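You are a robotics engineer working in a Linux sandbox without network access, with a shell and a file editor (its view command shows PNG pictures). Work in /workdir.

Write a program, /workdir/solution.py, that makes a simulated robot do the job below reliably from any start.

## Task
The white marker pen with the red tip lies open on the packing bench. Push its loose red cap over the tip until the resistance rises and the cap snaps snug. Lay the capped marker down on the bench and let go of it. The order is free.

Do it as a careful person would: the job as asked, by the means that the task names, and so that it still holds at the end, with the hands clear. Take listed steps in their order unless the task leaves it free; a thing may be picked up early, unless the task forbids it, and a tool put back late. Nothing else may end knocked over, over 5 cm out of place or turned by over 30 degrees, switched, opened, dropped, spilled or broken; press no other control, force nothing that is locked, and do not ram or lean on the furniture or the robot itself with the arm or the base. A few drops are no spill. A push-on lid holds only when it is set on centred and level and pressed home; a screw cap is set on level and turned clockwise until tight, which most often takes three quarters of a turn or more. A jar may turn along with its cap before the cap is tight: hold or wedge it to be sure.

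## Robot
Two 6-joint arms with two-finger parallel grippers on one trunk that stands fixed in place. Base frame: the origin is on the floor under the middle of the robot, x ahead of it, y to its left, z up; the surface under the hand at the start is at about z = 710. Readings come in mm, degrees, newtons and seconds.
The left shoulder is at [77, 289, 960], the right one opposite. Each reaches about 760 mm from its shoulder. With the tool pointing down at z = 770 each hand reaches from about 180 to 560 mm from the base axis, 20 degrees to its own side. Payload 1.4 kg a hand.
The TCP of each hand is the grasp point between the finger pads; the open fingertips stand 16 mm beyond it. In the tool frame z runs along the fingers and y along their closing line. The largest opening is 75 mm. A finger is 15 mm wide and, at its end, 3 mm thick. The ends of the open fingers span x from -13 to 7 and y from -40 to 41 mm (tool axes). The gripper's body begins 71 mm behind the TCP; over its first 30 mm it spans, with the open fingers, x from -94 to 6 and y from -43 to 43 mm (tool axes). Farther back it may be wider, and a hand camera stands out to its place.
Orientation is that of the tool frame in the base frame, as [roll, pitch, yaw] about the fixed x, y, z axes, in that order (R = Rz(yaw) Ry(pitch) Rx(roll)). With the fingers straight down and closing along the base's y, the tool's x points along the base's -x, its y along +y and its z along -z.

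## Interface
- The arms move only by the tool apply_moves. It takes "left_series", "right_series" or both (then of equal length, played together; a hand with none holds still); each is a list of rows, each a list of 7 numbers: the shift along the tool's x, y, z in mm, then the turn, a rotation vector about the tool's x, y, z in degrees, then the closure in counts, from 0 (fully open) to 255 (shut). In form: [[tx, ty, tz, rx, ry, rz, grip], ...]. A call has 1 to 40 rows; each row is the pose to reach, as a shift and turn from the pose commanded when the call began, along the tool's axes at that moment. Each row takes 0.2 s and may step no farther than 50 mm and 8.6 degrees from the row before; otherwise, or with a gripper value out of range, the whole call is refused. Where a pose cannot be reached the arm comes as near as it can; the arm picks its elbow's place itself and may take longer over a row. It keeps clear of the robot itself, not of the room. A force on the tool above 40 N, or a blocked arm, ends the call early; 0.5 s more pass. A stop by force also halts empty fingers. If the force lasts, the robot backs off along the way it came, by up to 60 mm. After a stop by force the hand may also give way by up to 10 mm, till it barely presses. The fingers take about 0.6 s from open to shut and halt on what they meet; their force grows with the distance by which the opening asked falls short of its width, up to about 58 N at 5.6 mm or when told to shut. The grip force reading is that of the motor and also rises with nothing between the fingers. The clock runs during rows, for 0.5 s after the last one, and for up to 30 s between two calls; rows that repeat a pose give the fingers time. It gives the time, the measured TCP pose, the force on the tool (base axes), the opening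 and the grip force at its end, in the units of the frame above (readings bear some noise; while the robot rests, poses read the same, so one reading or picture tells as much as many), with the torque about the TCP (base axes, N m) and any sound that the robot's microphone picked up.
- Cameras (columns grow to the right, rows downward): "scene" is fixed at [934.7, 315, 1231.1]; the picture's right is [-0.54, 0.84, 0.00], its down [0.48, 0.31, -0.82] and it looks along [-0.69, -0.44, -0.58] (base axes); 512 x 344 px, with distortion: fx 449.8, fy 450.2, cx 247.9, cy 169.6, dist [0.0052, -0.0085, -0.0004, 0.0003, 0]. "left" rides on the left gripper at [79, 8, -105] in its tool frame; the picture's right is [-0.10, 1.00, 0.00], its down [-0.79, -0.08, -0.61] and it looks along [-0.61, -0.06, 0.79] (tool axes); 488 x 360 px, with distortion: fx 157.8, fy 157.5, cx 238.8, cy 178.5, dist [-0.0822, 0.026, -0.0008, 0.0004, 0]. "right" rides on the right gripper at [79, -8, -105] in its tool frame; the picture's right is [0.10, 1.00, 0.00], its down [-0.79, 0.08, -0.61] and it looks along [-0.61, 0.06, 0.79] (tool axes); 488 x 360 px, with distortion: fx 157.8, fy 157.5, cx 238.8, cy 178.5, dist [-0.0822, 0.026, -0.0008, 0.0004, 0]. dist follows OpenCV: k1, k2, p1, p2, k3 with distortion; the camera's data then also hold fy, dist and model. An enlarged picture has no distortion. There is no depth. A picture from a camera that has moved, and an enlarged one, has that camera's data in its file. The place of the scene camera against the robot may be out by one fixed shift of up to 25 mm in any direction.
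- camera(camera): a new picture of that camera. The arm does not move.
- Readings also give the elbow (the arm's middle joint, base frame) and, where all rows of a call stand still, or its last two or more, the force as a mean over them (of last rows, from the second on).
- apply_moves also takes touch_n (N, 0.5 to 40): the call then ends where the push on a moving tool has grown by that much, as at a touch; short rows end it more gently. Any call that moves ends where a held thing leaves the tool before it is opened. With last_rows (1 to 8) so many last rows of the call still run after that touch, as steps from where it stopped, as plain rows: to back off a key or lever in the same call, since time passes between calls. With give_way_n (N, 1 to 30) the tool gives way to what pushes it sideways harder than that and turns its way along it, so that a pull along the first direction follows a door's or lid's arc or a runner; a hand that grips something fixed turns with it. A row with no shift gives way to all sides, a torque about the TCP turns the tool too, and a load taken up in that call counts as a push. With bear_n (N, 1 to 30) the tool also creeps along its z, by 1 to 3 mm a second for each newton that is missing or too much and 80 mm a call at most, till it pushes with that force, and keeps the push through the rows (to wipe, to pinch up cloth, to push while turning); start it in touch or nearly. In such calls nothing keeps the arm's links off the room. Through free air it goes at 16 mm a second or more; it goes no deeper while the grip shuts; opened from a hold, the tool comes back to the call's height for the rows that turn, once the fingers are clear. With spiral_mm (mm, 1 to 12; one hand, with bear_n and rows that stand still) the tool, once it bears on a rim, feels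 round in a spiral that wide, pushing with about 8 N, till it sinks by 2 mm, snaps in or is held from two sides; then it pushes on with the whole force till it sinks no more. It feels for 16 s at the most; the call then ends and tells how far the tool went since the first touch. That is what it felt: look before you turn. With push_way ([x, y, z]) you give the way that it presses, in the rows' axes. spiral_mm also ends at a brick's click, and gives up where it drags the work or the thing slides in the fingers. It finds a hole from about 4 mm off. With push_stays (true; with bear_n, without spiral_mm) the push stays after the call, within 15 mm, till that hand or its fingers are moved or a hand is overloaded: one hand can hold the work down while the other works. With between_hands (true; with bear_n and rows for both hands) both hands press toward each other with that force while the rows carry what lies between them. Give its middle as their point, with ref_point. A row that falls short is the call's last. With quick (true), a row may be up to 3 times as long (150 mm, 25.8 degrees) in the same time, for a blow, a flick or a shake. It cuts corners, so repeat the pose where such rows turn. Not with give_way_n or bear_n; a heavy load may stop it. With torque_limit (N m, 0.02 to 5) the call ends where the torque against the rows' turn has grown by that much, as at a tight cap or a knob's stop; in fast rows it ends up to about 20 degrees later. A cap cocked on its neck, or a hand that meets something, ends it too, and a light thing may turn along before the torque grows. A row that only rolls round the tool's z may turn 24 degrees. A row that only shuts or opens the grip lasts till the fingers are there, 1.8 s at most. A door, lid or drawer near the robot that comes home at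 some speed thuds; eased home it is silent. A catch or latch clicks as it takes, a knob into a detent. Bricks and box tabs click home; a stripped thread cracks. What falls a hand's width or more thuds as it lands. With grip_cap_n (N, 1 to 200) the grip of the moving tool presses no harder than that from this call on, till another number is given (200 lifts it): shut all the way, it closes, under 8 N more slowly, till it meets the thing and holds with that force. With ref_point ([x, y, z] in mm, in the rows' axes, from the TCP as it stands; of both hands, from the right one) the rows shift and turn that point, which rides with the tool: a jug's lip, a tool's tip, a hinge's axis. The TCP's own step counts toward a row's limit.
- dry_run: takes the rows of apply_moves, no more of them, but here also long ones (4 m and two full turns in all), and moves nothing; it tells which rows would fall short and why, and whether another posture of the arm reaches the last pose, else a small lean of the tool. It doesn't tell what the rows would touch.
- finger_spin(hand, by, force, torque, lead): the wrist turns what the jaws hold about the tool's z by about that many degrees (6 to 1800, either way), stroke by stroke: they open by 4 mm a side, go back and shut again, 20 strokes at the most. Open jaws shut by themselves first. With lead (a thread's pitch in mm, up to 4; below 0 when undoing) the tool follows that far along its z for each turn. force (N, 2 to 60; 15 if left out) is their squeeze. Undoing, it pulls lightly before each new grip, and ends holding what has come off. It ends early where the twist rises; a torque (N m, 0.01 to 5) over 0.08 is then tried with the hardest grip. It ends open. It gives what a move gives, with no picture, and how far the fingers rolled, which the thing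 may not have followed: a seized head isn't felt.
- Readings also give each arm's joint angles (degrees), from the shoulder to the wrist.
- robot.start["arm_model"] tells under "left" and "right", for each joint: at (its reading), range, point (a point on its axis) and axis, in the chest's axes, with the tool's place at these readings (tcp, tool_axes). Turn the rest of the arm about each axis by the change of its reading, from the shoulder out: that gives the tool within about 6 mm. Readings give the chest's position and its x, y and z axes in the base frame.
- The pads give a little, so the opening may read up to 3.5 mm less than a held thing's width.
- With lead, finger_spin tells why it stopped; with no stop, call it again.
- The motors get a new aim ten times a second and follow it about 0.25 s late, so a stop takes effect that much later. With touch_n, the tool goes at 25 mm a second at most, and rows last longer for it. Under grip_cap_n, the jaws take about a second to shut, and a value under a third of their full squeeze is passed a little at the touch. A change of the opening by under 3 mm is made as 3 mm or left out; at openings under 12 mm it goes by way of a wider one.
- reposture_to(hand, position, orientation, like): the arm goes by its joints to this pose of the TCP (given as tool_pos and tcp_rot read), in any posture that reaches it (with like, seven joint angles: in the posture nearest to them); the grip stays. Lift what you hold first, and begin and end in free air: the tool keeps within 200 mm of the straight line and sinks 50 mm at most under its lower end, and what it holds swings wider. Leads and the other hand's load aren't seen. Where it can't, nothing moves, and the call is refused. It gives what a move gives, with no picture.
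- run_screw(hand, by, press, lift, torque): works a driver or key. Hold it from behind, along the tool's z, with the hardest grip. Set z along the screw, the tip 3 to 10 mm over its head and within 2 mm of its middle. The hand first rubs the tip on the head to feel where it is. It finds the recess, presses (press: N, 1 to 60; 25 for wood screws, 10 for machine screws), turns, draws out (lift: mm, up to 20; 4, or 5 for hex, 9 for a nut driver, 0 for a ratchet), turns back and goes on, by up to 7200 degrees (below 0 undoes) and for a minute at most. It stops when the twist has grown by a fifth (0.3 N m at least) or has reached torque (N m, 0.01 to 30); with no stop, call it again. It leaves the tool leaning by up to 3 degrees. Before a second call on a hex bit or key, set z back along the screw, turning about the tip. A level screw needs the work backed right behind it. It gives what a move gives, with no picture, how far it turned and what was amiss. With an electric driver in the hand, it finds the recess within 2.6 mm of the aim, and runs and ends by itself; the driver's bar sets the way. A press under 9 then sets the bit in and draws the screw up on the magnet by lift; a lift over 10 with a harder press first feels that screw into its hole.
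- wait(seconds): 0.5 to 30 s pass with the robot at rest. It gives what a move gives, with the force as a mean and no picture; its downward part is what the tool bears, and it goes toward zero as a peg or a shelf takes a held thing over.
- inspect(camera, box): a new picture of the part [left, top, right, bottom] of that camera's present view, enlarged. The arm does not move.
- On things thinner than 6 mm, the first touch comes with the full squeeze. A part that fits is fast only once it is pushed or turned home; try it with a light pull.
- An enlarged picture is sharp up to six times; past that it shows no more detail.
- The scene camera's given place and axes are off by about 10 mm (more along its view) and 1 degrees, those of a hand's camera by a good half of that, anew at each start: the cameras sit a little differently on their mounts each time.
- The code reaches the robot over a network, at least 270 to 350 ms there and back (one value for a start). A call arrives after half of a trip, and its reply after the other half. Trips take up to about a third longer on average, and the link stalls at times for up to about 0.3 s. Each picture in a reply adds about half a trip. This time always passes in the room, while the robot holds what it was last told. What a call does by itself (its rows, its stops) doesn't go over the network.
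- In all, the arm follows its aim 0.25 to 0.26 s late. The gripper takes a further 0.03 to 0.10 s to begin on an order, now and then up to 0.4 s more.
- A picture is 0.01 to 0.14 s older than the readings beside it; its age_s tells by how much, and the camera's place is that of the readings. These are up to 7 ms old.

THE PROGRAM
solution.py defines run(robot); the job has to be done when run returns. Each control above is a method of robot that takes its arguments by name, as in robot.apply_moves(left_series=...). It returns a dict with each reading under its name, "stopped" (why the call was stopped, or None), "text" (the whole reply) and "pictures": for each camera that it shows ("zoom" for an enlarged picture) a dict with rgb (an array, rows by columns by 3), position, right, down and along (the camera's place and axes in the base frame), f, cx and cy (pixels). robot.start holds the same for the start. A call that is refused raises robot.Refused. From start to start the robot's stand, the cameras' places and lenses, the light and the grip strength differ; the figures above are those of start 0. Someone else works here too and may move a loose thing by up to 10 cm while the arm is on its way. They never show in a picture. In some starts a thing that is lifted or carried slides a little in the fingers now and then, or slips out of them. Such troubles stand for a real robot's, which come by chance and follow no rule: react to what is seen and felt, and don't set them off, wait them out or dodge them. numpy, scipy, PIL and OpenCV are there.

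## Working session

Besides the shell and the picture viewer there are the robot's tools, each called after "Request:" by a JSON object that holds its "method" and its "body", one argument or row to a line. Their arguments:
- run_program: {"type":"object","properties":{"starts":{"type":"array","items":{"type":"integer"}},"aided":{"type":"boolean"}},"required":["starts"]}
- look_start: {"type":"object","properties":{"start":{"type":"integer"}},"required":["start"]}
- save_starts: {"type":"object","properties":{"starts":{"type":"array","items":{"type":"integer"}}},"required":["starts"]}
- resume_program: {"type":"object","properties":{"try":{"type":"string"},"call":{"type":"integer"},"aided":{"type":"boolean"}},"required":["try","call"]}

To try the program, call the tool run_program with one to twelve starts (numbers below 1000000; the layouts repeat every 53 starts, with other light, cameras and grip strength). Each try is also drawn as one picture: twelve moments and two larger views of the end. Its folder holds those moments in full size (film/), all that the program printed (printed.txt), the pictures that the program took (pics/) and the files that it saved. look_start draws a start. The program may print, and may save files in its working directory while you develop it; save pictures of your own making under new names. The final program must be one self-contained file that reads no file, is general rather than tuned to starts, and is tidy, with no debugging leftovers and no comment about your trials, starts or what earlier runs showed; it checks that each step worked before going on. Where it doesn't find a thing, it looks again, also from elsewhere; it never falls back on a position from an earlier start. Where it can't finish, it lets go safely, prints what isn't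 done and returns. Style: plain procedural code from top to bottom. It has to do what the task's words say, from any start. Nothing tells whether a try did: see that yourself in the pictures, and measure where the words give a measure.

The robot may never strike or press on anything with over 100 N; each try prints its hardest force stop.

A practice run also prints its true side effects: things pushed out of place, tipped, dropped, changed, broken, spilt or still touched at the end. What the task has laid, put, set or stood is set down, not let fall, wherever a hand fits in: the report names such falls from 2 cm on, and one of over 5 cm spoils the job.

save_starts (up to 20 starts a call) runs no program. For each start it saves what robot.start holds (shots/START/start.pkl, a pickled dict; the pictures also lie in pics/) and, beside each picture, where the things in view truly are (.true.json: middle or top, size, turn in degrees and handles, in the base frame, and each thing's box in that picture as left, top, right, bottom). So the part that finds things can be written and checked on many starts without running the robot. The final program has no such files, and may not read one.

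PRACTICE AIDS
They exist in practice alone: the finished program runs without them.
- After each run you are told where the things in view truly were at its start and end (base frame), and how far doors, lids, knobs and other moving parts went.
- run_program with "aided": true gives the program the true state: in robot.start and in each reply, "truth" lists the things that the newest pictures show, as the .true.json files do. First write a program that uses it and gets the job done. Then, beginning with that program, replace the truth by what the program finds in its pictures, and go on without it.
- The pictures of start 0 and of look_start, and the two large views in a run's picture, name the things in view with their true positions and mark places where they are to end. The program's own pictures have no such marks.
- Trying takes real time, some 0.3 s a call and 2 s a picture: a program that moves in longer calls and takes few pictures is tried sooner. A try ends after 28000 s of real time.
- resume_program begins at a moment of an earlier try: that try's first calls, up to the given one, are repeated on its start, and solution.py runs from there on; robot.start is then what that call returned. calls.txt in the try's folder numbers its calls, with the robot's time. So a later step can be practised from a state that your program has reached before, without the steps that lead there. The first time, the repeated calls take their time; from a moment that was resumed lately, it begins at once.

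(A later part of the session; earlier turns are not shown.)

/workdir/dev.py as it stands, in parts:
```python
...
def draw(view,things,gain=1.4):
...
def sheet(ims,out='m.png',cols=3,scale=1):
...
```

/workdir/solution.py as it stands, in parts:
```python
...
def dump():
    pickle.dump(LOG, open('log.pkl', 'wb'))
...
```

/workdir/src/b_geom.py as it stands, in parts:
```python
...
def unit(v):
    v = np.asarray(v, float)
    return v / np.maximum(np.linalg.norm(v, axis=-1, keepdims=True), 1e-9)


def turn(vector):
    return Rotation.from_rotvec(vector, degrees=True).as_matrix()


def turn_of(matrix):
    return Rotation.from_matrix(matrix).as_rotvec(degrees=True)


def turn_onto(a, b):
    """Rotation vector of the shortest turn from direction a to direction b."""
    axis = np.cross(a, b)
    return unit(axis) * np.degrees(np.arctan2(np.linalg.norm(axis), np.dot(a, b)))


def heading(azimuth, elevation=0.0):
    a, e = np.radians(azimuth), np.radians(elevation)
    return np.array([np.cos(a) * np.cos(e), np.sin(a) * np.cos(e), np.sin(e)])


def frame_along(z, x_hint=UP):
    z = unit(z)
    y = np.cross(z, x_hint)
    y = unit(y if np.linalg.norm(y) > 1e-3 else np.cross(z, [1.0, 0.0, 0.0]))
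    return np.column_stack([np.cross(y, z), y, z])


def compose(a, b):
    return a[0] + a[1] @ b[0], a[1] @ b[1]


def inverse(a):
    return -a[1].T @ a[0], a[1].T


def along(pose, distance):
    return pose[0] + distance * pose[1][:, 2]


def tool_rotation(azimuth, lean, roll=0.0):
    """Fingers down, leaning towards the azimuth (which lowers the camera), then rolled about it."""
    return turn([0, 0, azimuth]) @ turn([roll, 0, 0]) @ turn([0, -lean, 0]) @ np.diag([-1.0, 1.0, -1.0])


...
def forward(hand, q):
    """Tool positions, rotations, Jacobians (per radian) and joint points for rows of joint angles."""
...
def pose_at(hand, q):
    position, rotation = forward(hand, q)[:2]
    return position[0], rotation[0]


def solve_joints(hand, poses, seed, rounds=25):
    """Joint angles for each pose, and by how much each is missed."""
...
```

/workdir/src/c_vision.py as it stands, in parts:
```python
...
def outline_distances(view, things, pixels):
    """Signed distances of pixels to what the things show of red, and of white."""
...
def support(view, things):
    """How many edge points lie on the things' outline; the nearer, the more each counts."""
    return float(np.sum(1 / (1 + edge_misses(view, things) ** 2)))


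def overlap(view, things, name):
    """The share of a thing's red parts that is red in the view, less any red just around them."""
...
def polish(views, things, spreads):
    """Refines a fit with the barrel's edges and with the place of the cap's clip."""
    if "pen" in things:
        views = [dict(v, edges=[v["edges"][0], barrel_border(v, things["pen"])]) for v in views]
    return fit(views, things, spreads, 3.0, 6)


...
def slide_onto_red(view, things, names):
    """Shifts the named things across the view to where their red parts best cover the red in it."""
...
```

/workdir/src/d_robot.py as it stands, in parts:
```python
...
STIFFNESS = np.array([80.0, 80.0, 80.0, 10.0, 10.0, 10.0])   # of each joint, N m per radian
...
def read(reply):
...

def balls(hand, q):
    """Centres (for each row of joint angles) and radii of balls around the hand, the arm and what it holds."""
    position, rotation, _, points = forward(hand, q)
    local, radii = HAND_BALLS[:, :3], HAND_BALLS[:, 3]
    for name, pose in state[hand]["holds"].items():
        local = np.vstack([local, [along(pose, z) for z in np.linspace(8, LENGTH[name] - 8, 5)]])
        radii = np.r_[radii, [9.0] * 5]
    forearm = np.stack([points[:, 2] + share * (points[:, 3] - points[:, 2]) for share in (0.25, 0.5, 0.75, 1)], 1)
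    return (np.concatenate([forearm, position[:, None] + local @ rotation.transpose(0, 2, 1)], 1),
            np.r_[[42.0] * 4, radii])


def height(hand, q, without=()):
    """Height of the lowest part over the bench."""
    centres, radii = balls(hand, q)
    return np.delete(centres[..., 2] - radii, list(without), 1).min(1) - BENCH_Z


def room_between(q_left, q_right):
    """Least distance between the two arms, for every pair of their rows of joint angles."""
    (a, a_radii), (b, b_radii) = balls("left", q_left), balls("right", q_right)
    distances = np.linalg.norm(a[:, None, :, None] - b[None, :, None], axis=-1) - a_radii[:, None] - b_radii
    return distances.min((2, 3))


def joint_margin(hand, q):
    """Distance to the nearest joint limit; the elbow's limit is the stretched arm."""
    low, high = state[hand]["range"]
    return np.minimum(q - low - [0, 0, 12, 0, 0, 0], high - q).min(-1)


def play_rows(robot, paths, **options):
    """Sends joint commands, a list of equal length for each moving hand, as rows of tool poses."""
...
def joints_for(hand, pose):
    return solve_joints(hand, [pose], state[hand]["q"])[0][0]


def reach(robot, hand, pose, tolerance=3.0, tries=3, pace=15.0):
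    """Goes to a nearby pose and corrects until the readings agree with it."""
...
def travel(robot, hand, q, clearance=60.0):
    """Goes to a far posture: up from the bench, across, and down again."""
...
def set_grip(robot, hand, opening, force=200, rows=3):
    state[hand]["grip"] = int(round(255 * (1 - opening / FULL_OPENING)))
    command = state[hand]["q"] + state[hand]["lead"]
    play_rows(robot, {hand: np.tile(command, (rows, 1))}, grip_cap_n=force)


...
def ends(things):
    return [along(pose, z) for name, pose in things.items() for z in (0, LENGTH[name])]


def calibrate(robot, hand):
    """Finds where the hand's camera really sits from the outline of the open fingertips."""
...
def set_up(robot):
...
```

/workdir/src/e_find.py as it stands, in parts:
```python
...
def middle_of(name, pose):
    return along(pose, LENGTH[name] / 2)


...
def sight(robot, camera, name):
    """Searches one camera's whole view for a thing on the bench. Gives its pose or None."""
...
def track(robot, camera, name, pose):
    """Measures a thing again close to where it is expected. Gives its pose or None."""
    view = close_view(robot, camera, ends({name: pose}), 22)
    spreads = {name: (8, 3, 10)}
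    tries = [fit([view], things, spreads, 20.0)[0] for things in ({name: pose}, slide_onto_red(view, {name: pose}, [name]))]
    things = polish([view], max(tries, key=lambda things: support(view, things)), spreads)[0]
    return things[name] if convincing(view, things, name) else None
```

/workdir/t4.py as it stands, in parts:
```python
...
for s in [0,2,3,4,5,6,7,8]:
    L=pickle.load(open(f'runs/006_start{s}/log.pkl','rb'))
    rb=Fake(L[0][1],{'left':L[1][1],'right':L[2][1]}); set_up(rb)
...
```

```bash
cd /workdir && cat > src/f_pick.py <<'E'


# ---------------------------------------------------------------- picking up

HOLDER = {"pen": "left", "cap": "right"}
SIDE = {"left": 1, "right": -1}
SQUEEZE = {"pen": 200, "cap": 40}
HOME = np.array([25.0, 50.0, 90.0, 0.0, 90.0, 0.0])
OPENING = 54.0


def park(robot, hand):
    """Takes the hand aside, low over the bench if it holds something."""
    place = [400.0, 130.0 * SIDE[hand], BENCH_Z + 80] if state[hand]["holds"] else [300.0, 270.0 * SIDE[hand], BENCH_Z + 220]
    pose = np.array(place), tool_rotation(-20 * SIDE[hand], 20)
    return travel(robot, hand, solve_joints(hand, [pose], HOME, 40)[0][0], 40)


def stands(pose):
    return abs(pose[1][2, 2]) > 0.7


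def grasps(name, pose):
    """Tool poses that would grip the thing, each with a cost."""
    axis, options = pose[1][:, 2], []
    if stands(pose):
        level = turn(turn_onto(UP * np.sign(axis[2]), axis))
        point = middle_of(name, pose) + 9 * level @ UP
        for azimuth, lean in itertools.product(range(-40, 121, 10), (15, 22, 30, 38)):
            rotation = level @ tool_rotation(azimuth, lean)
            on_clip = abs(rotation[:, 1] @ pose[1][:, 0])
            cost = ((lean - 22) / 8) ** 2 + ((azimuth - 35) / 40) ** 2 + 6 * max(0, on_clip - 0.5)
            options.append(((point - rotation @ [-3, 0, 0], rotation), cost))
        return options
    level = turn(turn_onto(unit(axis * [1, 1, 0]), axis))
    forwards = np.degrees(np.arctan2(axis[1], axis[0]))
    for skew, lean, roll in itertools.product(range(-40, 41, 5), (46, 38, 30), (-12, -6, 0, 6, 12)):
        rotation = level @ tool_rotation(forwards + skew, lean, roll)
        sink = PEN_RADIUS - OPENING / 2 * abs(np.sin(np.radians(roll))) * 0.7
        point = along(pose, 48) - sink * level @ UP
        cost = (skew / 15) ** 2 + (roll / 6) ** 2 + ((lean - 46) / 8) ** 2
        options.append(((point - rotation @ [5.5, 0, 16], rotation), cost))
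    return options


def best_grasp(hand, name, pose, like=None):
    """The best reachable grasp, close to an earlier choice if one is given; None if there is none."""
    poses, costs = zip(*grasps(name, pose))
    q, miss = solve_joints(hand, poses, HOME, 40)
    margin = joint_margin(hand, q)
    costs = np.array(costs) + (np.maximum(0, 42 - margin) / 9) ** 2 + 1e4 * ((miss > 1) | (margin < 8))
    if like is not None:
        costs += [(np.linalg.norm(turn_of(rotation @ like[1].T)) / 5) ** 2 for _, rotation in poses]
    return poses[costs.argmin()] if costs.min() < 1e4 else None


def above(pose, rise):
    return pose[0] + rise * UP, pose[1]


def find(robot, name):
    for camera in ("scene", *HANDS):
        pose = sight(robot, camera, name)
        if pose is not None:
            return pose
    return None


def gripping(hand):
    return 13 < state[hand]["width"] < 23


def pick_up(robot, name):
    hand = HOLDER[name]
    arm = state[hand]
    pose = find(robot, name)
    if pose is None:
        return False
    grasp = best_grasp(hand, name, pose)
    arm["grip"] = int(round(255 * (1 - OPENING / FULL_OPENING)))
    travel(robot, hand, solve_joints(hand, [above(grasp, 110)], HOME, 40)[0][0], 70)
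    pose = sight(robot, hand, name)
    if pose is None:
        return False
    grasp = best_grasp(hand, name, pose)
    for rise in (55, 25) + (0,) * stands(pose):
        reach(robot, hand, above(grasp, rise))
        pose = track(robot, hand, name, pose)
        if pose is None:
            return False
        grasp = best_grasp(hand, name, pose, grasp)
    reach(robot, hand, grasp, 1.5, 2, 8)
    set_grip(robot, hand, 0, SQUEEZE[name], 8)
    if not gripping(hand):
        return False
    position, rotation = compose(inverse(grasp), pose)
    axis = unit(rotation[:, 2] * [1, 0, 1])
    held_at = position + rotation[:, 2] * (48 if name == "pen" else 14)
    arm["holds"][name] = held_at * [1, 0, 1] - axis * (48 if name == "pen" else 14), frame_along(axis, rotation[:, 0])
    reach(robot, hand, above(arm["pose"], 45), 10)
    return gripping(hand)
E
cat > src/g_join.py <<'E'


# ---------------------------------------------------------------- putting the cap on

def held(name):
    arm = state[HOLDER[name]]
    return compose(arm["pose"], arm["holds"][name])


def joint_torques(hand, q, point, direction):
    """Torques (N m) with which the joints push at the point with 1 N."""
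    tcp, _, jacobian, _ = forward(hand, q)
    wrench = np.c_[np.tile(direction, (len(tcp), 1)), np.cross(point - tcp, direction)]
    return np.einsum("nij,ni->nj", jacobian, wrench) / 1000


def plan_join():
    """Joint angles of both arms with the cap home: clear of everything and with little load on the wrists."""
    best = 1e4, None
    rolls = np.arange(-180, 180, 12)
    for x, azimuth, elevation in itertools.product((420, 480), (-110, -90, -70, -50), (-15, 0, 15)):
        point, axis = np.array([x, 20, BENCH_Z + 90.0]), heading(azimuth, elevation)
        choices = {}
        for name, direction, length in (("pen", axis, SHOULDER), ("cap", -axis, CAP_LENGTH)):
            hand = HOLDER[name]
            to_tool = inverse(state[hand]["holds"][name])
            poses = [compose((point - length * direction, frame_along(direction) @ turn([0, 0, r])), to_tool) for r in rolls]
            q, miss = solve_joints(hand, poses, HOME, 30)
            lever = np.linalg.norm(joint_torques(hand, q, point, direction)[:, 3:], axis=1)
            cost = (lever / 0.1) ** 2 + (np.maximum(0, 40 - joint_margin(hand, q)) / 12) ** 2
            cost += (np.maximum(0, 45 - height(hand, q)) / 10) ** 2 + 1e4 * (miss > 1)
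            if name == "cap":
                cost += 1 - np.array([rotation[2, 0] for _, rotation in poses])
            choices[hand] = q, cost
        (q_left, left_cost), (q_right, right_cost) = choices["left"], choices["right"]
        cost = left_cost[:, None] + right_cost + (np.maximum(0, 25 - room_between(q_left, q_right, False)) / 4) ** 2
        i, j = np.unravel_index(cost.argmin(), cost.shape)
        if cost[i, j] < best[0]:
            best = cost[i, j], {"left": q_left[i], "right": q_right[j]}
    return best[1]


def backed_off(q, gap):
    """Joint angles of the right arm with the cap drawn back along its axis."""
    position, rotation = pose_at("right", q)
    return solve_joints("right", [(position - gap * rotation @ state["right"]["holds"]["cap"][1][:, 2], rotation)], q)[0][0]


def measure_pair(robot):
    """Pen and cap as the right hand's camera sees them, or None."""
    things = {"pen": compose(state["between hands"], held("pen")), "cap": held("cap")}
    view = close_view(robot, "right", ends(things), 18)
    spreads = {"pen": (10, 5, 0.1), "cap": (2, 3, 15)}
    tries = [fit([view], start, spreads, 20.0)[0] for start in (things, slide_onto_red(view, things, ["pen"]))]
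    things = polish([view], max(tries, key=lambda things: support(view, things)), spreads)[0]
    state["between hands"] = compose(things["pen"], inverse(held("pen")))
    state["right"]["holds"]["cap"] = compose(inverse(state["right"]["pose"]), things["cap"])
    return things


def misfit(things):
    """Gap from the pen's shoulder to the cap's mouth, sideways miss at the tip, and angle between the two."""
    mouth = compose(inverse(things["pen"]), (along(things["cap"], CAP_LENGTH), things["cap"][1]))
    gap, axis = mouth[0][2] - SHOULDER, -mouth[1][:, 2]
    aside = mouth[0][:2] - axis[:2] * max(0.0, gap - (PEN_LENGTH - SHOULDER))
    return gap, np.linalg.norm(aside), np.linalg.norm(turn_onto(axis, UP))


def in_line(things, gap):
    """Pose of the right hand that puts the cap on the pen's axis at that gap."""
    rotation = turn(turn_onto(things["cap"][1][:, 2], -things["pen"][1][:, 2])) @ things["cap"][1]
    cap = along(things["pen"], SHOULDER + gap + CAP_LENGTH), rotation
    return compose(cap, inverse(state["right"]["holds"]["cap"]))


def press(robot, things, forces):
    """Pushes cap and pen together. Each joint is sent ahead by as much as the push will bend it."""
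    rest = {"left": state["left"]["q"], "right": joints_for("right", in_line(things, 0))}
    pen = held("pen")
    push = {"left": (along(pen, SHOULDER), pen[1][:, 2]), "right": (along(things["pen"], SHOULDER), -things["pen"][1][:, 2])}
    bend = {hand: np.degrees(joint_torques(hand, rest[hand], *push[hand])[0] / STIFFNESS) for hand in HANDS}
    for force in forces:
        paths = {hand: np.linspace(state[hand]["q"] + state[hand]["lead"], rest[hand] + force * bend[hand], 5)[[1, 2, 3, 4, 4]]
                 for hand in HANDS}
        play_rows(robot, paths)
        print("force", force, [(state[h]["q"] - rest[h]).round(1) for h in HANDS], [(force * bend[h]).round(1) for h in HANDS])
        measure_pair(robot)


def join(robot):
    plan = plan_join()
    travel(robot, "right", backed_off(plan["right"], 130), 40)
    travel(robot, "left", plan["left"], 40)
    reach(robot, "right", pose_at("right", backed_off(plan["right"], 70)))
    state["between hands"] = np.zeros(3), np.eye(3)
    things = measure_pair(robot)
    for gap in (50, 38, 38, 22, 10):
        reach(robot, "right", in_line(things, gap), 1.0, 3 if gap > 30 else 1, 8)
        things = measure_pair(robot)
    press(robot, things, (3, 6, 9, 12, 16, 20, 10, 0))
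E
cat > src/h_run.py <<'E'


# ---------------------------------------------------------------- the job

def run(robot):
    set_up(robot)
    for hand in HANDS:
        calibrate(robot, hand)
    park(robot, "left")
    if not pick_up(robot, "cap"):
        return
    park(robot, "right")
    if not pick_up(robot, "pen"):
        return
    join(robot)
E
python3 - <<'E'
s=open('src/d_robot.py').read()
s=s.replace('def balls(hand, q):','def balls(hand, q, loaded=True):')
s=s.replace('''    for name, pose in state[hand]["holds"].items():
        local =''','''    for name, pose in state[hand]["holds"].items() if loaded else ():
        local =''')
s=s.replace('def room_between(q_left, q_right):','def room_between(q_left, q_right, loaded=True):')
s=s.replace('balls("left", q_left), balls("right", q_right)','balls("left", q_left, loaded), balls("right", q_right, loaded)')
s=s.replace('''def height(hand, q, without=()):''','def height(hand, q):').replace('np.delete(centres[..., 2] - radii, list(without), 1).min(1)','(centres[..., 2] - radii).min(1)')
open('src/d_robot.py','w').write(s)
E
cat > tail.py <<'E'


# ================================================================ development only
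import pickle, time, traceback
np.set_printoptions(precision=1, suppress=True, linewidth=220)
DEV = {"log": [], "n": 0, "depth": 0, "t": 0.0, "views": [], "out": []}
_print = print


def print(*a):
    DEV["out"].append(" ".join(str(x) for x in a))
    if DEV["depth"] < 0 or str(a[0]).startswith(("Not", "Done", "!")):
        _print(*a)


def _draw(view, things):
    H, W = view["rgb"].shape[:2]
    im = (255 * (view["rgb"][:, :, ::-1] / 255.) ** (1 / 1.4)).astype(np.uint8).copy()
    px = np.stack(np.meshgrid(np.arange(W), np.arange(H)), -1).reshape(-1, 2).astype(float)
    if things:
        r, w = outline_distances(view, things, px)
        for d, col in ((r, (0, 255, 0)), (w, (255, 128, 0))):
            m = (d.reshape(H, W) < 0).astype(np.uint8)
            im[(m - cv2.erode(m, np.ones((3, 3), np.uint8))) > 0] = col
    return im


class _Logged:
    def __init__(self, robot):
        self._r = robot
        self.start = robot.start
        self.Refused = robot.Refused

    def __getattr__(self, name):
        def call(**kw):
            r = getattr(self._r, name)(**kw)
            DEV["n"] += 1
            DEV["log"].append((DEV["n"], name, kw, dict(r)))
            if "t" in r:
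                DEV["t"] = r["t"]
            if r.get("stopped"):
                print("! call", DEV["n"], "STOPPED", r["stopped"])
            if "sound" in r["text"].lower() or "click" in r["text"].lower() or "thud" in r["text"].lower():
                print("  call", DEV["n"], "SOUND", [l for l in r["text"].split("\n") if "ound" in l or "click" in l or "thud" in l], [k for k in r if "ound" in k or "hear" in k])
            for t in r.get("truth", []):
                if "marker" in t["name"]:
                    DEV[t["name"][-3:]] = t
            return r
        return call


def _fmt(x):
    if isinstance(x, tuple) and len(x) == 2 and getattr(x[1], "shape", 0) == (3, 3):
        z = x[1][:, 2]
        return "<%s az%.1f el%.1f>" % (x[0], np.degrees(np.arctan2(z[1], z[0])), np.degrees(np.arcsin(np.clip(z[2], -1, 1))))
    if isinstance(x, dict):
        return "{" + ", ".join("%s: %s" % (k, _fmt(v)) for k, v in x.items()) + "}"
    if isinstance(x, _Logged):
        return ""
    if isinstance(x, float):
        return "%.1f" % x
    if isinstance(x, (tuple, list)):
        return "(" + " ".join(_fmt(v) for v in x) + ")"
    return str(x)


def _trace(name, after=None):
    if name not in globals():
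        return
    f = globals()[name]

    def g(*a, **k):
        DEV["depth"] += 1
        first = len(DEV["views"])
        try:
            r = f(*a, **k)
        finally:
            DEV["depth"] -= 1
        extra = after(a, r, DEV["views"][first:]) if after else ""
        print("%s[%d t%.0f] %s %s -> %s %s" % ("  " * DEV["depth"], DEV["n"], DEV["t"], name,
              " ".join(_fmt(x) for x in a if isinstance(x, (str, int, float))), _fmt(r), extra))
        return r
    globals()[name] = g


_close_view = close_view


def close_view(robot, camera, points, margin):
    v = _close_view(robot, camera, points, margin)
    DEV["views"].append((DEV["n"], camera, v))
    return v


def _seen(a, r, views):
    if not views:
        return ""
    things = r if isinstance(r, dict) else None if r is None else {a[2]: r}
    DEV.setdefault("fits", []).append((views[0][0], views[0][1], things))
    n, camera, v = views[-1] if not isinstance(r, dict) else views[0]
    DEV.setdefault("draw", []).append((n, camera, v, things))
    s = ""
    if things:
        s = " ov " + " ".join("%.2f" % overlap(v, things, k) for k in things) + " sup %.0f/%d" % (support(v, things), len(v["edges"][0][0]))
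        if len(things) == 2:
            s += " MISFIT " + _fmt(tuple(float(x) for x in misfit(things)))
    for k in ("pen", "cap"):
        if k in DEV:
            s += " | %s %s y%s t%s" % (k, DEV[k]["centre"], DEV[k]["yaw"], DEV[k]["tilt"])
    return s


def _arm(a, r, views):
    h = a[1]
    s = "q %s F %s w %.1f" % (state[h]["q"], state[h]["force"], state[h]["width"])
    if len(a) > 2 and isinstance(a[2], tuple):
        s += " err %s %s" % (state[h]["pose"][0] - a[2][0], turn_of(state[h]["pose"][1] @ a[2][1].T))
    return s


for _n in ("sight", "track", "measure_pair"):
    _trace(_n, _seen)
for _n in ("reach", "travel", "set_grip"):
    _trace(_n, _arm)
for _n in ("calibrate", "pick_up", "best_grasp", "plan_join", "join", "press", "lay_down", "line_up", "holds_fast", "check_result", "find", "let_go", "put_down", "push_home"):
    _trace(_n)
_run = run


def run(robot):
    t = time.time()
    try:
        _run(_Logged(robot))
    except Exception:
        print("! " + traceback.format_exc())
    _print("calls", DEV["n"], "t", DEV["t"], "real %.0f" % (time.time() - t))
    open("trace.txt", "w").write("\n".join(DEV["out"]) + "\n")
    pickle.dump({"start": dict(robot.start), "log": DEV["log"], "draw": DEV.get("draw", []), "state": state}, open("log.pkl", "wb"))
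E
cat > build.sh <<'E'
#!/bin/sh
cd /workdir
cat src/*.py > final.py
if [ "$1" = final ]; then cp final.py solution.py; else cat final.py tail.py > solution.py; fi
python3 -c "import ast;ast.parse(open('/workdir/solution.py').read())"
E
chmod +x build.sh && ./build.sh
cat > ov.py <<'E'
# python3 ov.py rundir [first last] : overlays of the fits
import sys
exec(open('/workdir/dev.py').read())
L=pickle.load(open(sys.argv[1]+'/log.pkl','rb'))
lo,hi=(int(sys.argv[2]),int(sys.argv[3])) if len(sys.argv)>3 else (0,9999)
cols=int(sys.argv[4]) if len(sys.argv)>4 else 4
ims=[]
for n,cam,v,things in L['draw']:
    if lo<=n<=hi:
        im=draw(dict(v,edges=[]),things); cv2.putText(im,'%d %s'%(n,cam),(5,20),0,.7,(0,255,255),2); ims.append(im)
sheet(ims,cols=cols,scale=min(1,3/cols))
E
```

```text
(no output)
```

Request:
{"method": "run_program", "body": {
  "starts": [0],
  "aided": true
}}

```text
start 0: the program ran to its end; ended at 11 s after 8 calls; force stops 0; side effects: none; picture: runs/007_start0/film.png
truly, at the start (base frame, mm): marker pen middle [651.0, -10.0, 719.0], turned 180.0 degrees; packing bench top [890.0, -105.0, 710.0], turned 180.0 degrees; paper strip middle [433.0, -315.0, 711.0], its own corners [[438.0, -296.0, 710.0], [423.0, -333.0, 710.0], [428.0, -335.0, 710.0], [443.0, -298.0, 710.0]], 100% lying open; marker cap middle [490.0, 29.0, 733.0], turned 180.0 degrees; fragile label middle [315.0, -401.0, 713.0], turned -169.0 degrees; small carton middle [453.0, -424.0, 755.0], turned -180.0 degrees; sheet end middle [359.0, -422.0, 712.0], turned to 0.0 degrees (shut -120.0, open 120.0); sheet end middle [356.0, -432.0, 712.0], turned to 0.0 degrees (shut -120.0, open 120.0); label sheet middle [276.0, -439.0, 712.0], turned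 -169.0 degrees; fragile label middle [225.0, -419.0, 713.0], turned -169.0 degrees; label sheet middle [271.0, -438.0, 712.0], turned -176.0 degrees; small carton middle [572.0, -420.0, 755.0], turned 179.0 degrees; fragile label middle [318.0, -464.0, 712.0], turned -176.0 degrees; sheet end middle [359.0, -472.0, 711.0], turned to 0.0 degrees (shut -120.0, open 120.0); sheet end middle [369.0, -476.0, 710.0], turned to -0.0 degrees (shut -120.0, open 120.0); label sheet middle [274.0, -469.0, 711.0], turned -2.0 degrees
truly, at the end (base frame, mm): marker pen middle [651.0, -10.0, 719.0], turned 180.0 degrees; packing bench top [890.0, -105.0, 710.0], turned 180.0 degrees; marker cap middle [490.0, 29.0, 733.0], turned 180.0 degrees; paper strip middle [433.0, -315.0, 711.0], its own corners [[438.0, -296.0, 710.0], [423.0, -333.0, 710.0], [428.0, -335.0, 710.0], [443.0, -298.0, 710.0]], 100% lying open; small carton middle [453.0, -424.0, 755.0], turned -180.0 degrees
truly, parts that move: sheet end turns from -120 (shut) to 120 (open) degrees: 0 at the start, 0 to 0 on the way, 0 at the end; sheet end turns from -120 (shut) to 120 (open) degrees: 0 at the start, 0 to 0 on the way, 0 at the end; sheet end turns from -120 (shut) to 120 (open) degrees: 0 at the start, 0 to 0 on the way, 0 at the end; sheet end turns from -120 (shut) to 120 (open) degrees: -0 at the start, -0 to -0 on the way, -0 at the end
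! Traceback (most recent call last):
  File "solution.py", line 995, in run
    _run(_Logged(robot))
    ~~~~^^^^^^^^^^^^^^^^
  File "solution.py", line 857, in run
    if not pick_up(robot, "cap"):
           ~~~~~~~^^^^^^^^^^^^^^
  File "solution.py", line 938, in g
    r = f(*a, **k)
  File "solution.py", line 732, in pick_up
    for rise in (55, 25) + (0,) * stands(pose):
                           ~~~~~^~~~~~~~~~~~~~
TypeError: can't multiply sequence by non-int of type 'numpy.bool'

calls 8 t 9.7 real 8
```

```bash
cd /workdir && sed -i 's/    return abs(pose\[1\]\[2, 2\]) > 0.7/    return bool(abs(pose[1][2, 2]) > 0.7)/' src/f_pick.py && ./build.sh && wc -l src/*.py
```

```text
   16 src/a_head.py
  103 src/b_geom.py
  234 src/c_vision.py
  201 src/d_robot.py
   92 src/e_find.py
  101 src/f_pick.py
  100 src/g_join.py
   15 src/h_run.py
  862 total
```

Request:
{"method": "run_program", "body": {
  "starts": [0],
  "aided": true
}}

```text
start 0: the program ran to its end; ended at 132 s after 76 calls; force stops 0; side effects: red marker is still touched; red marker/cap is still touched; picture: runs/008_start0/film.png
truly, at the start (base frame, mm): marker pen middle [651.0, -10.0, 719.0], turned 180.0 degrees; packing bench top [890.0, -105.0, 710.0], turned 180.0 degrees; paper strip middle [433.0, -315.0, 711.0], its own corners [[438.0, -296.0, 710.0], [423.0, -333.0, 710.0], [428.0, -335.0, 710.0], [443.0, -298.0, 710.0]], 100% lying open; marker cap middle [490.0, 29.0, 733.0], turned 180.0 degrees; fragile label middle [315.0, -401.0, 713.0], turned -169.0 degrees; small carton middle [453.0, -424.0, 755.0], turned -180.0 degrees; sheet end middle [359.0, -422.0, 712.0], turned to 0.0 degrees (shut -120.0, open 120.0); sheet end middle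 [356.0, -432.0, 712.0], turned to 0.0 degrees (shut -120.0, open 120.0); label sheet middle [276.0, -439.0, 712.0], turned -169.0 degrees; fragile label middle [225.0, -419.0, 713.0], turned -169.0 degrees; label sheet middle [271.0, -438.0, 712.0], turned -176.0 degrees; small carton middle [572.0, -420.0, 755.0], turned 179.0 degrees; fragile label middle [318.0, -464.0, 712.0], turned -176.0 degrees; sheet end middle [359.0, -472.0, 711.0], turned to 0.0 degrees (shut -120.0, open 120.0); sheet end middle [369.0, -476.0, 710.0], turned to -0.0 degrees (shut -120.0, open 120.0); label sheet middle [274.0, -469.0, 711.0], turned -2.0 degrees
truly, at the end (base frame, mm): marker pen middle [470.0, 54.0, 796.0], turned -157.0 degrees; packing bench top [890.0, -105.0, 710.0], turned 180.0 degrees; marker cap middle [486.0, 4.0, 798.0], turned 23.0 degrees; small carton middle [453.0, -424.0, 755.0], turned -180.0 degrees; small carton middle [572.0, -420.0, 755.0], turned 179.0 degrees; fragile label middle [315.0, -401.0, 713.0], turned -169.0 degrees
truly, parts that move: sheet end turns from -120 (shut) to 120 (open) degrees: 0 at the start, 0 to 0 on the way, 0 at the end; sheet end turns from -120 (shut) to 120 (open) degrees: 0 at the start, 0 to 0 on the way, 0 at the end; sheet end turns from -120 (shut) to 120 (open) degrees: 0 at the start, 0 to 0 on the way, 0 at the end; sheet end turns from -120 (shut) to 120 (open) degrees: -0 at the start, -0 to -0 on the way, -0 at the end; packing carton right flap turns from -90 (shut) to 60 (open) degrees: 5 at the start, 5 to 5 on the way, 5 at the end; sheet end turns from -120 (shut) to 120 (open) degrees: 0 at the start, 0 to 0 on the way, 0 at the end; sheet end turns from -120 (shut) to 120 (open) degrees: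 0 at the start, 0 to 0 on the way, 0 at the end; packing carton front flap turns from -90 (shut) to 60 (open) degrees: 6 at the start, 6 to 6 on the way, 6 at the end
calls 76 t 131.0 real 101
```

```bash
cd /workdir && d=$(ls -d runs/* | tail -1); echo $d; cat $d/trace.txt; python3 ov.py $d
```

```text
runs/008_start0
[1 t0] calibrate left -> True 
[2 t0] calibrate right -> True 
[3 t4] travel left 40 -> True q [  6.5 -14.6 128.3  46.7  85.6 -12.7] F [ 2.9 -1.   1.3] w 75.0
    [5 t4] sight scene cap -> <[468.8  23.2 764.3] az36.3 el-88.3>  ov 0.98 sup 171/201 | pen [651.0, -10.0, 719.0] y180.0 t90 | cap [490.0, 29.0, 733.0] y180.0 t0
  [5 t4] find cap -> <[468.8  23.2 764.3] az36.3 el-88.3> 
  [5 t4] best_grasp right cap -> <[466.7  22.1 749.1] az30.4 el-66.3> 
  [6 t10] travel right 70 -> True q [38.8 47.1 66.3 42.9 93.5  8.2] F [-5.  -4.  -0.4] w 54.0
  [8 t10] sight right cap -> <[497.   47.7 759.4] az42.3 el-88.4>  ov 0.94 sup 159/202 | pen [651.0, -10.0, 719.0] y180.0 t90 | cap [490.0, 29.0, 733.0] y180.0 t0
  [8 t10] best_grasp right cap -> <[494.9  46.6 744.2] az30.8 el-66.5> 
  [9 t15] reach right -> True q [39.  62.  52.4 42.3 93.1  8.2] F [-6.5 -5.4  0.2] w 54.0 err [-0.7  1.  -0. ] [0.1 0.1 0.2]
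  [10 t15] track right cap -> <[491.5  46.7 760.3] az46.2 el-88.0>  ov 0.96 sup 205/254 | pen [651.0, -10.0, 719.0] y180.0 t90 | cap [490.0, 29.0, 733.0] y180.0 t0
  [10 t15] best_grasp right cap -> <[489.4  45.7 745. ] az31.3 el-66.1> 
  [12 t19] reach right -> True q [39.1 62.5 58.5 35.1 92.8  8.7] F [ 3.   1.8 -2.1] w 54.0 err [0.5 2.1 0.1] [0.5 0.1 0. ]
  [13 t19] track right cap -> <[490.3  45.5 762.7] az48.9 el-88.2>  ov 0.95 sup 200/249 | pen [651.0, -10.0, 719.0] y180.0 t90 | cap [490.0, 29.0, 733.0] y180.0 t0
  [13 t19] best_grasp right cap -> <[488.2  44.5 747.5] az31.3 el-66.3> 
  [15 t23] reach right -> True q [39.1 64.4 60.3 32.3 93.2  8.9] F [2.9 1.2 0.3] w 54.0 err [-1.8 -1.  -2. ] [-0.3  0.4 -0.4]
  [16 t23] track right cap -> <[488.7  43.6 760.2] az37.5 el-84.6>  ov 0.93 sup 178/246 | pen [651.0, -10.0, 719.0] y180.0 t90 | cap [490.0, 29.0, 733.0] y180.0 t0
  [16 t23] best_grasp right cap -> <[487.4  43.1 744.9] az31.4 el-62.6> 
  [18 t27] reach right 1.5 2 8 -> True q [39.2 60.8 68.8 23.2 93.9  8.8] F [ 5.2  4.  -2.7] w 54.0 err [0.7 0.5 0.5] [-0.  -0.2 -0.4]
  [19 t31] set_grip right 0 40 8 -> None q [39.2 60.8 68.8 23.1 93.9  8.8] F [1.7 0.8 0.2] w 16.9
  [20 t33] reach right 10 -> True q [39.1 55.9 67.6 29.3 93.8  8.7] F [ 0.6  0.2 -1.9] w 16.9 err [-0.9 -1.7 -1.5] [-0.   0.1  0. ]
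[20 t33] pick_up cap -> True 
[21 t37] travel right 40 -> True q [ 26.9  28.3 114.7  16.6  92.    5.9] F [ 3.4  2.  -1.6] w 16.9
    [23 t37] sight scene pen -> <[639.   47.9 734. ] az-90.4 el0.2>  ov 0.97 sup 108/151 | pen [651.0, -10.0, 719.0] y180.0 t90 | cap [401.0, -136.0, 785.0] y171.0 t7
  [23 t37] find pen -> <[639.   47.9 734. ] az-90.4 el0.2> 
  [23 t37] best_grasp left pen -> <[633.5   5.9 741.9] az-54.8 el-43.5> 
  [24 t44] travel left 70 -> True q [ 23.4  65.9  40.8  31.   67.8 -31. ] F [-8.4  4.2 -0.4] w 54.0
  [26 t44] sight left pen -> <[657.8  41.7 721.2] az-92.5 el1.3>  ov 0.82 sup 79/94 | pen [651.0, -10.0, 719.0] y180.0 t90 | cap [401.0, -136.0, 785.0] y171.0 t7
  [26 t44] best_grasp left pen -> <[649.4  -0.7 731.6] az-51.9 el-41.8> 
  [29 t51] reach left -> True q [ 24.   73.   44.4  18.9  69.6 -34.5] F [ 6.4 -2.5 -2.3] w 54.0 err [-4.2  1.8 -6.2] [0.3 1.1 0.2]
  [30 t51] track left pen -> <[657.   42.8 722.7] az-92.2 el1.0>  ov 0.93 sup 106/141 | pen [651.0, -10.0, 719.0] y180.0 t90 | cap [401.0, -137.0, 786.0] y171.0 t7
  [30 t51] best_grasp left pen -> <[648.8   0.3 732.9] az-51.4 el-42.1> 
  [33 t57] reach left -> True q [ 24.   75.9  42.5  17.2  70.1 -34.8] F [-6.7  2.3  0.5] w 54.0 err [1.9 0.3 6.5] [ 0.1  0.1 -0. ]
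  [34 t57] track left pen -> <[657.2  43.6 722.3] az-92.2 el0.9>  ov 0.94 sup 109/146 | pen [651.0, -10.0, 719.0] y180.0 t90 | cap [401.0, -137.0, 786.0] y171.0 t7
  [34 t57] best_grasp left pen -> <[649.    1.1 732.5] az-51.4 el-42.1> 
  [36 t62] reach left 1.5 2 8 -> True q [ 24.1  78.7  43.8  12.8  69.5 -34.7] F [-8.8  4.4  6.2] w 54.1 err [-0.8 -1.9  3. ] [-0.5  0.  -0.4]
  [37 t65] set_grip left 0 200 8 -> None q [ 24.1  79.3  43.3  11.8  69.6 -34.6] F [0.9 0.5 3.4] w 16.4
  [39 t69] reach left 10 -> True q [ 24.1  74.1  44.   16.6  69.6 -34.5] F [ 3.4 -1.6 -2.4] w 16.3 err [-1.2  0.1 -3.9] [0.1 0.4 0. ]
[39 t69] pick_up pen -> True 
  [39 t69] plan_join  -> {left: [ 16.8  40.6 105.6   1.9  42.1 -35.8], right: [16.4 69.6 58.2 50.  36.5 79.1]} 
  [40 t77] travel right 40 -> True q [ 2.7 86.2 21.6 77.4 38.5 58.2] F [-24.5   2.1  -2.1] w 17.1
  [41 t80] travel left 40 -> True q [ 16.8  40.2 105.4   2.5  42.1 -36.4] F [ 4.1 -1.5 -1.6] w 16.3
  [44 t86] reach right -> True q [ 8.8 74.8 42.8 70.4 36.9 66.2] F [ 0.6  0.5 -1.1] w 17.1 err [-0.1 -0.   2.6] [ 0.1 -0.1  0.1]
  [45 t86] measure_pair  -> {pen: <[449.3 103.8 785.9] az-71.9 el9.9>, cap: <[518.9 -87.  833.1] az110.0 el-14.2>}  ov 0.75 0.81 sup 107/226 MISFIT (73.3 6.3 4.7) | pen [468.0, 53.0, 788.0] y-150.0 t84 | cap [515.0, -75.0, 832.0] y46.0 t78
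  [48 t92] reach right 1.0 3 8 -> True q [10.3 70.5 56.3 56.8 32.1 71.1] F [-6.7  1.2  1.9] w 17.1 err [ 1.7 -0.7  6.1] [ 0.2 -0.7  0.2]
  [49 t92] measure_pair  -> {pen: <[444.4 108.5 787.7] az-70.9 el6.1>, cap: <[507.7 -70.5 824.6] az108.3 el-10.0>}  ov 0.75 0.81 sup 119/254 MISFIT (57.8 11.7 4.0) | pen [468.0, 53.0, 788.0] y-150.0 t84 | cap [506.0, -56.0, 824.0] y37.0 t82
  [52 t99] reach right 1.0 3 8 -> True q [12.2 74.2 57.5 52.2 28.1 73. ] F [-9.4 -0.4  3.6] w 17.1 err [-4.   0.9 -5.8] [-0.1  1.1 -0.1]
  [53 t99] measure_pair  -> {pen: <[440.7 112.7 791.1] az-70.0 el3.0>, cap: <[496.6 -53.1 800.5] az109.1 el-6.5>}  ov 0.74 0.81 sup 119/215 MISFIT (40.2 4.7 3.6) | pen [468.0, 53.0, 788.0] y-150.0 t84 | cap [496.0, -41.0, 801.0] y28.0 t86
  [55 t103] reach right 1.0 3 8 -> True q [12.3 78.9 49.8 58.2 24.7 70.7] F [ 1.4 -0.1  0.6] w 17.1 err [-0.   0.2  0.2] [-0.1  0.6 -0.1]
  [56 t103] measure_pair  -> {pen: <[440.8 116.3 793.5] az-70.3 el-0.1>, cap: <[499.9 -49.4 800.5] az109.9 el-2.9>}  ov 0.79 0.79 sup 116/204 MISFIT (41.0 4.3 3.0) | pen [468.0, 53.0, 788.0] y-150.0 t84 | cap [499.0, -38.0, 803.0] y21.0 t90
  [57 t106] reach right 1.0 1 8 -> True q [14.2 79.2 54.1 49.2 21.5 75.9] F [ 3.3 -0.8 -1.1] w 17.1 err [-0.6 -0.8 -4.5] [-0.   0.  -0.2]
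  [58 t106] measure_pair  -> {pen: <[439.4 117.9 796.7] az-70.0 el-1.8>, cap: <[493.2 -32.2 788.6] az109.8 el-0.0>}  ov 0.81 0.79 sup 109/201 MISFIT (24.7 4.6 1.9) | pen [468.0, 53.0, 788.0] y-150.0 t84 | cap [493.0, -21.0, 791.0] y14.0 t93
  [59 t109] reach right 1.0 1 8 -> True q [15.7 78.9 55.3 46.  20.3 78.7] F [ 7.1 -0.8 -3.9] w 17.1 err [ 0.7 -1.8 -1.9] [-0.7 -0.   0.2]
  [60 t109] measure_pair  -> {pen: <[436.6 120.  798.8] az-69.0 el-3.6>, cap: <[489.5 -19.7 790.3] az109.8 el0.8>}  ov 0.82 0.79 sup 86/177 MISFIT (14.7 1.5 3.0) | pen [468.0, 53.0, 788.0] y-150.0 t84 | cap [489.0, -9.0, 792.0] y12.0 t94
force 3 [array([ 0.1, -0.2,  0. , -0.8, -0.3,  0.4]), array([-0.7, -0.6, -0.1,  0.4,  1.3, -0.3])] [array([ 0.6, -0.5, -0.6, -2.3, -1.7, -0. ]), array([ 1.1, -0. ,  0. ,  0.1, -0.4, -0. ])]
    [62 t111] measure_pair  -> {pen: <[438.  123.2 800.8] az-68.9 el-3.3>, cap: <[488.7  -8.1 794.8] az110.2 el0.8>}  ov 0.82 0.85 sup 86/176 MISFIT (6.0 0.6 2.7) | pen [470.0, 54.0, 791.0] y-149.0 t84 | cap [490.0, -2.0, 794.0] y10.0 t95
force 6 [array([ 0.1, -0.3, -0.1, -0.4, -0.5,  0.6]), array([-0.3, -0.6,  0.8, -1.1, -0.1,  0.4])] [array([ 1.3, -0.9, -1.2, -4.7, -3.4, -0. ]), array([ 2.2, -0.1,  0. ,  0.2, -0.7, -0. ])]
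    [64 t114] measure_pair  -> {pen: <[464.3 100.2 785.2] az-67.5 el-2.9>, cap: <[485.6  -4.8 794.7] az110.9 el1.9>}  ov 0.04 0.83 sup 95/183 MISFIT (-30.4 23.8 1.8) | pen [469.0, 54.0, 792.0] y-149.0 t84 | cap [488.0, 0.0, 794.0] y8.0 t97
force 9 [array([ 0.1, -0.4, -0.1, -0.4, -0.4,  0.7]), array([-0. , -0.9,  1.3, -2.3, -0.1,  1.1])] [array([ 1.9, -1.4, -1.8, -7. , -5.1, -0. ]), array([ 3.2, -0.1,  0. ,  0.3, -1.1, -0. ])]
    [66 t117] measure_pair  -> {pen: <[451.4 100.5 784.4] az-65.8 el-1.4>, cap: <[485.5  -2.2 796.2] az110.6 el-0.4>}  ov 0.36 0.85 sup 104/198 MISFIT (-27.6 15.3 4.1) | pen [470.0, 54.0, 792.0] y-150.0 t84 | cap [488.0, 1.0, 795.0] y8.0 t97
force 12 [array([ 0.2, -0.5, -0.2, -0.5, -0.9,  0.6]), array([ 0.1, -1. ,  1.1, -1.6, -0.2,  0.7])] [array([ 2.5, -1.8, -2.4, -9.4, -6.8, -0. ]), array([ 4.3, -0.2,  0. ,  0.4, -1.5, -0. ])]
    [68 t120] measure_pair  -> {pen: <[446.9 100.5 785.3] az-64.4 el0.4>, cap: <[484.1  -1.4 798.4] az109.8 el-3.4>}  ov 0.41 0.87 sup 101/191 MISFIT (-26.7 11.5 6.5) | pen [470.0, 53.0, 794.0] y-151.0 t85 | cap [488.0, 2.0, 797.0] y12.0 t94
force 16 [array([ 0.2, -0.6, -0.2, -1.2, -1.6,  0.8]), array([ 0.4, -1.2,  1.3, -1.5, -0.7,  0.5])] [array([  3.4,  -2.4,  -3.2, -12.5,  -9.1,  -0. ]), array([ 5.7, -0.2,  0. ,  0.5, -1.9, -0. ])]
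    [70 t122] measure_pair  -> {pen: <[442.9 101.1 785.9] az-63.7 el3.2>, cap: <[482.6  -1.2 800.6] az109.5 el-5.0>}  ov 0.47 0.87 sup 98/174 MISFIT (-24.7 8.2 7.0) | pen [470.0, 51.0, 796.0] y-153.0 t85 | cap [486.0, 2.0, 799.0] y18.0 t91
force 20 [array([ 0.2, -1.1, -0.3, -1.5, -1.8,  0.9]), array([ 0.5, -1.3,  0.7, -1.3, -1.4,  0.5])] [array([  4.2,  -3. ,  -4. , -15.6, -11.4,  -0. ]), array([ 7.2, -0.3,  0. ,  0.7, -2.4, -0. ])]
    [72 t125] measure_pair  -> {pen: <[442.6 102.2 792. ] az-63.7 el4.8>, cap: <[484.    0.2 804.7] az109.2 el-4.5>}  ov 0.59 0.85 sup 106/220 MISFIT (-24.2 4.4 7.0) | pen [472.0, 52.0, 800.0] y-153.0 t86 | cap [488.0, 2.0, 804.0] y21.0 t89
force 10 [array([ 0. , -1. , -0.4, -0.8, -1.3,  1. ]), array([ 0.1, -0.9,  0.5, -1.4, -1.5,  0.6])] [array([ 2.1, -1.5, -2. , -7.8, -5.7, -0. ]), array([ 3.6, -0.1,  0. ,  0.3, -1.2, -0. ])]
    [74 t128] measure_pair  -> {pen: <[445.4 101.7 788.5] az-63.9 el4.1>, cap: <[485.9  -2.8 803.4] az108.6 el-4.5>}  ov 0.59 0.85 sup 112/229 MISFIT (-22.1 7.5 7.5) | pen [473.0, 52.0, 800.0] y-156.0 t87 | cap [489.0, 2.0, 803.0] y21.0 t89
force 0 [array([-0.1, -0.9, -0.1, -0.4, -0.5,  1.1]), array([-0.1, -0.2, -1.1,  0.9, -0.4, -0.6])] [array([ 0., -0., -0., -0., -0., -0.]), array([ 0., -0.,  0.,  0., -0., -0.])]
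    [76 t131] measure_pair  -> {pen: <[444.7 100.2 784.6] az-62.7 el3.3>, cap: <[486.9  -5.2 800.3] az108.6 el-5.6>}  ov 0.58 0.85 sup 110/223 MISFIT (-20.7 8.4 9.0) | pen [471.0, 54.0, 796.0] y-158.0 t88 | cap [487.0, 4.0, 797.0] y22.0 t88
  [76 t131] press  -> None 
[76 t131] join  -> None 
```

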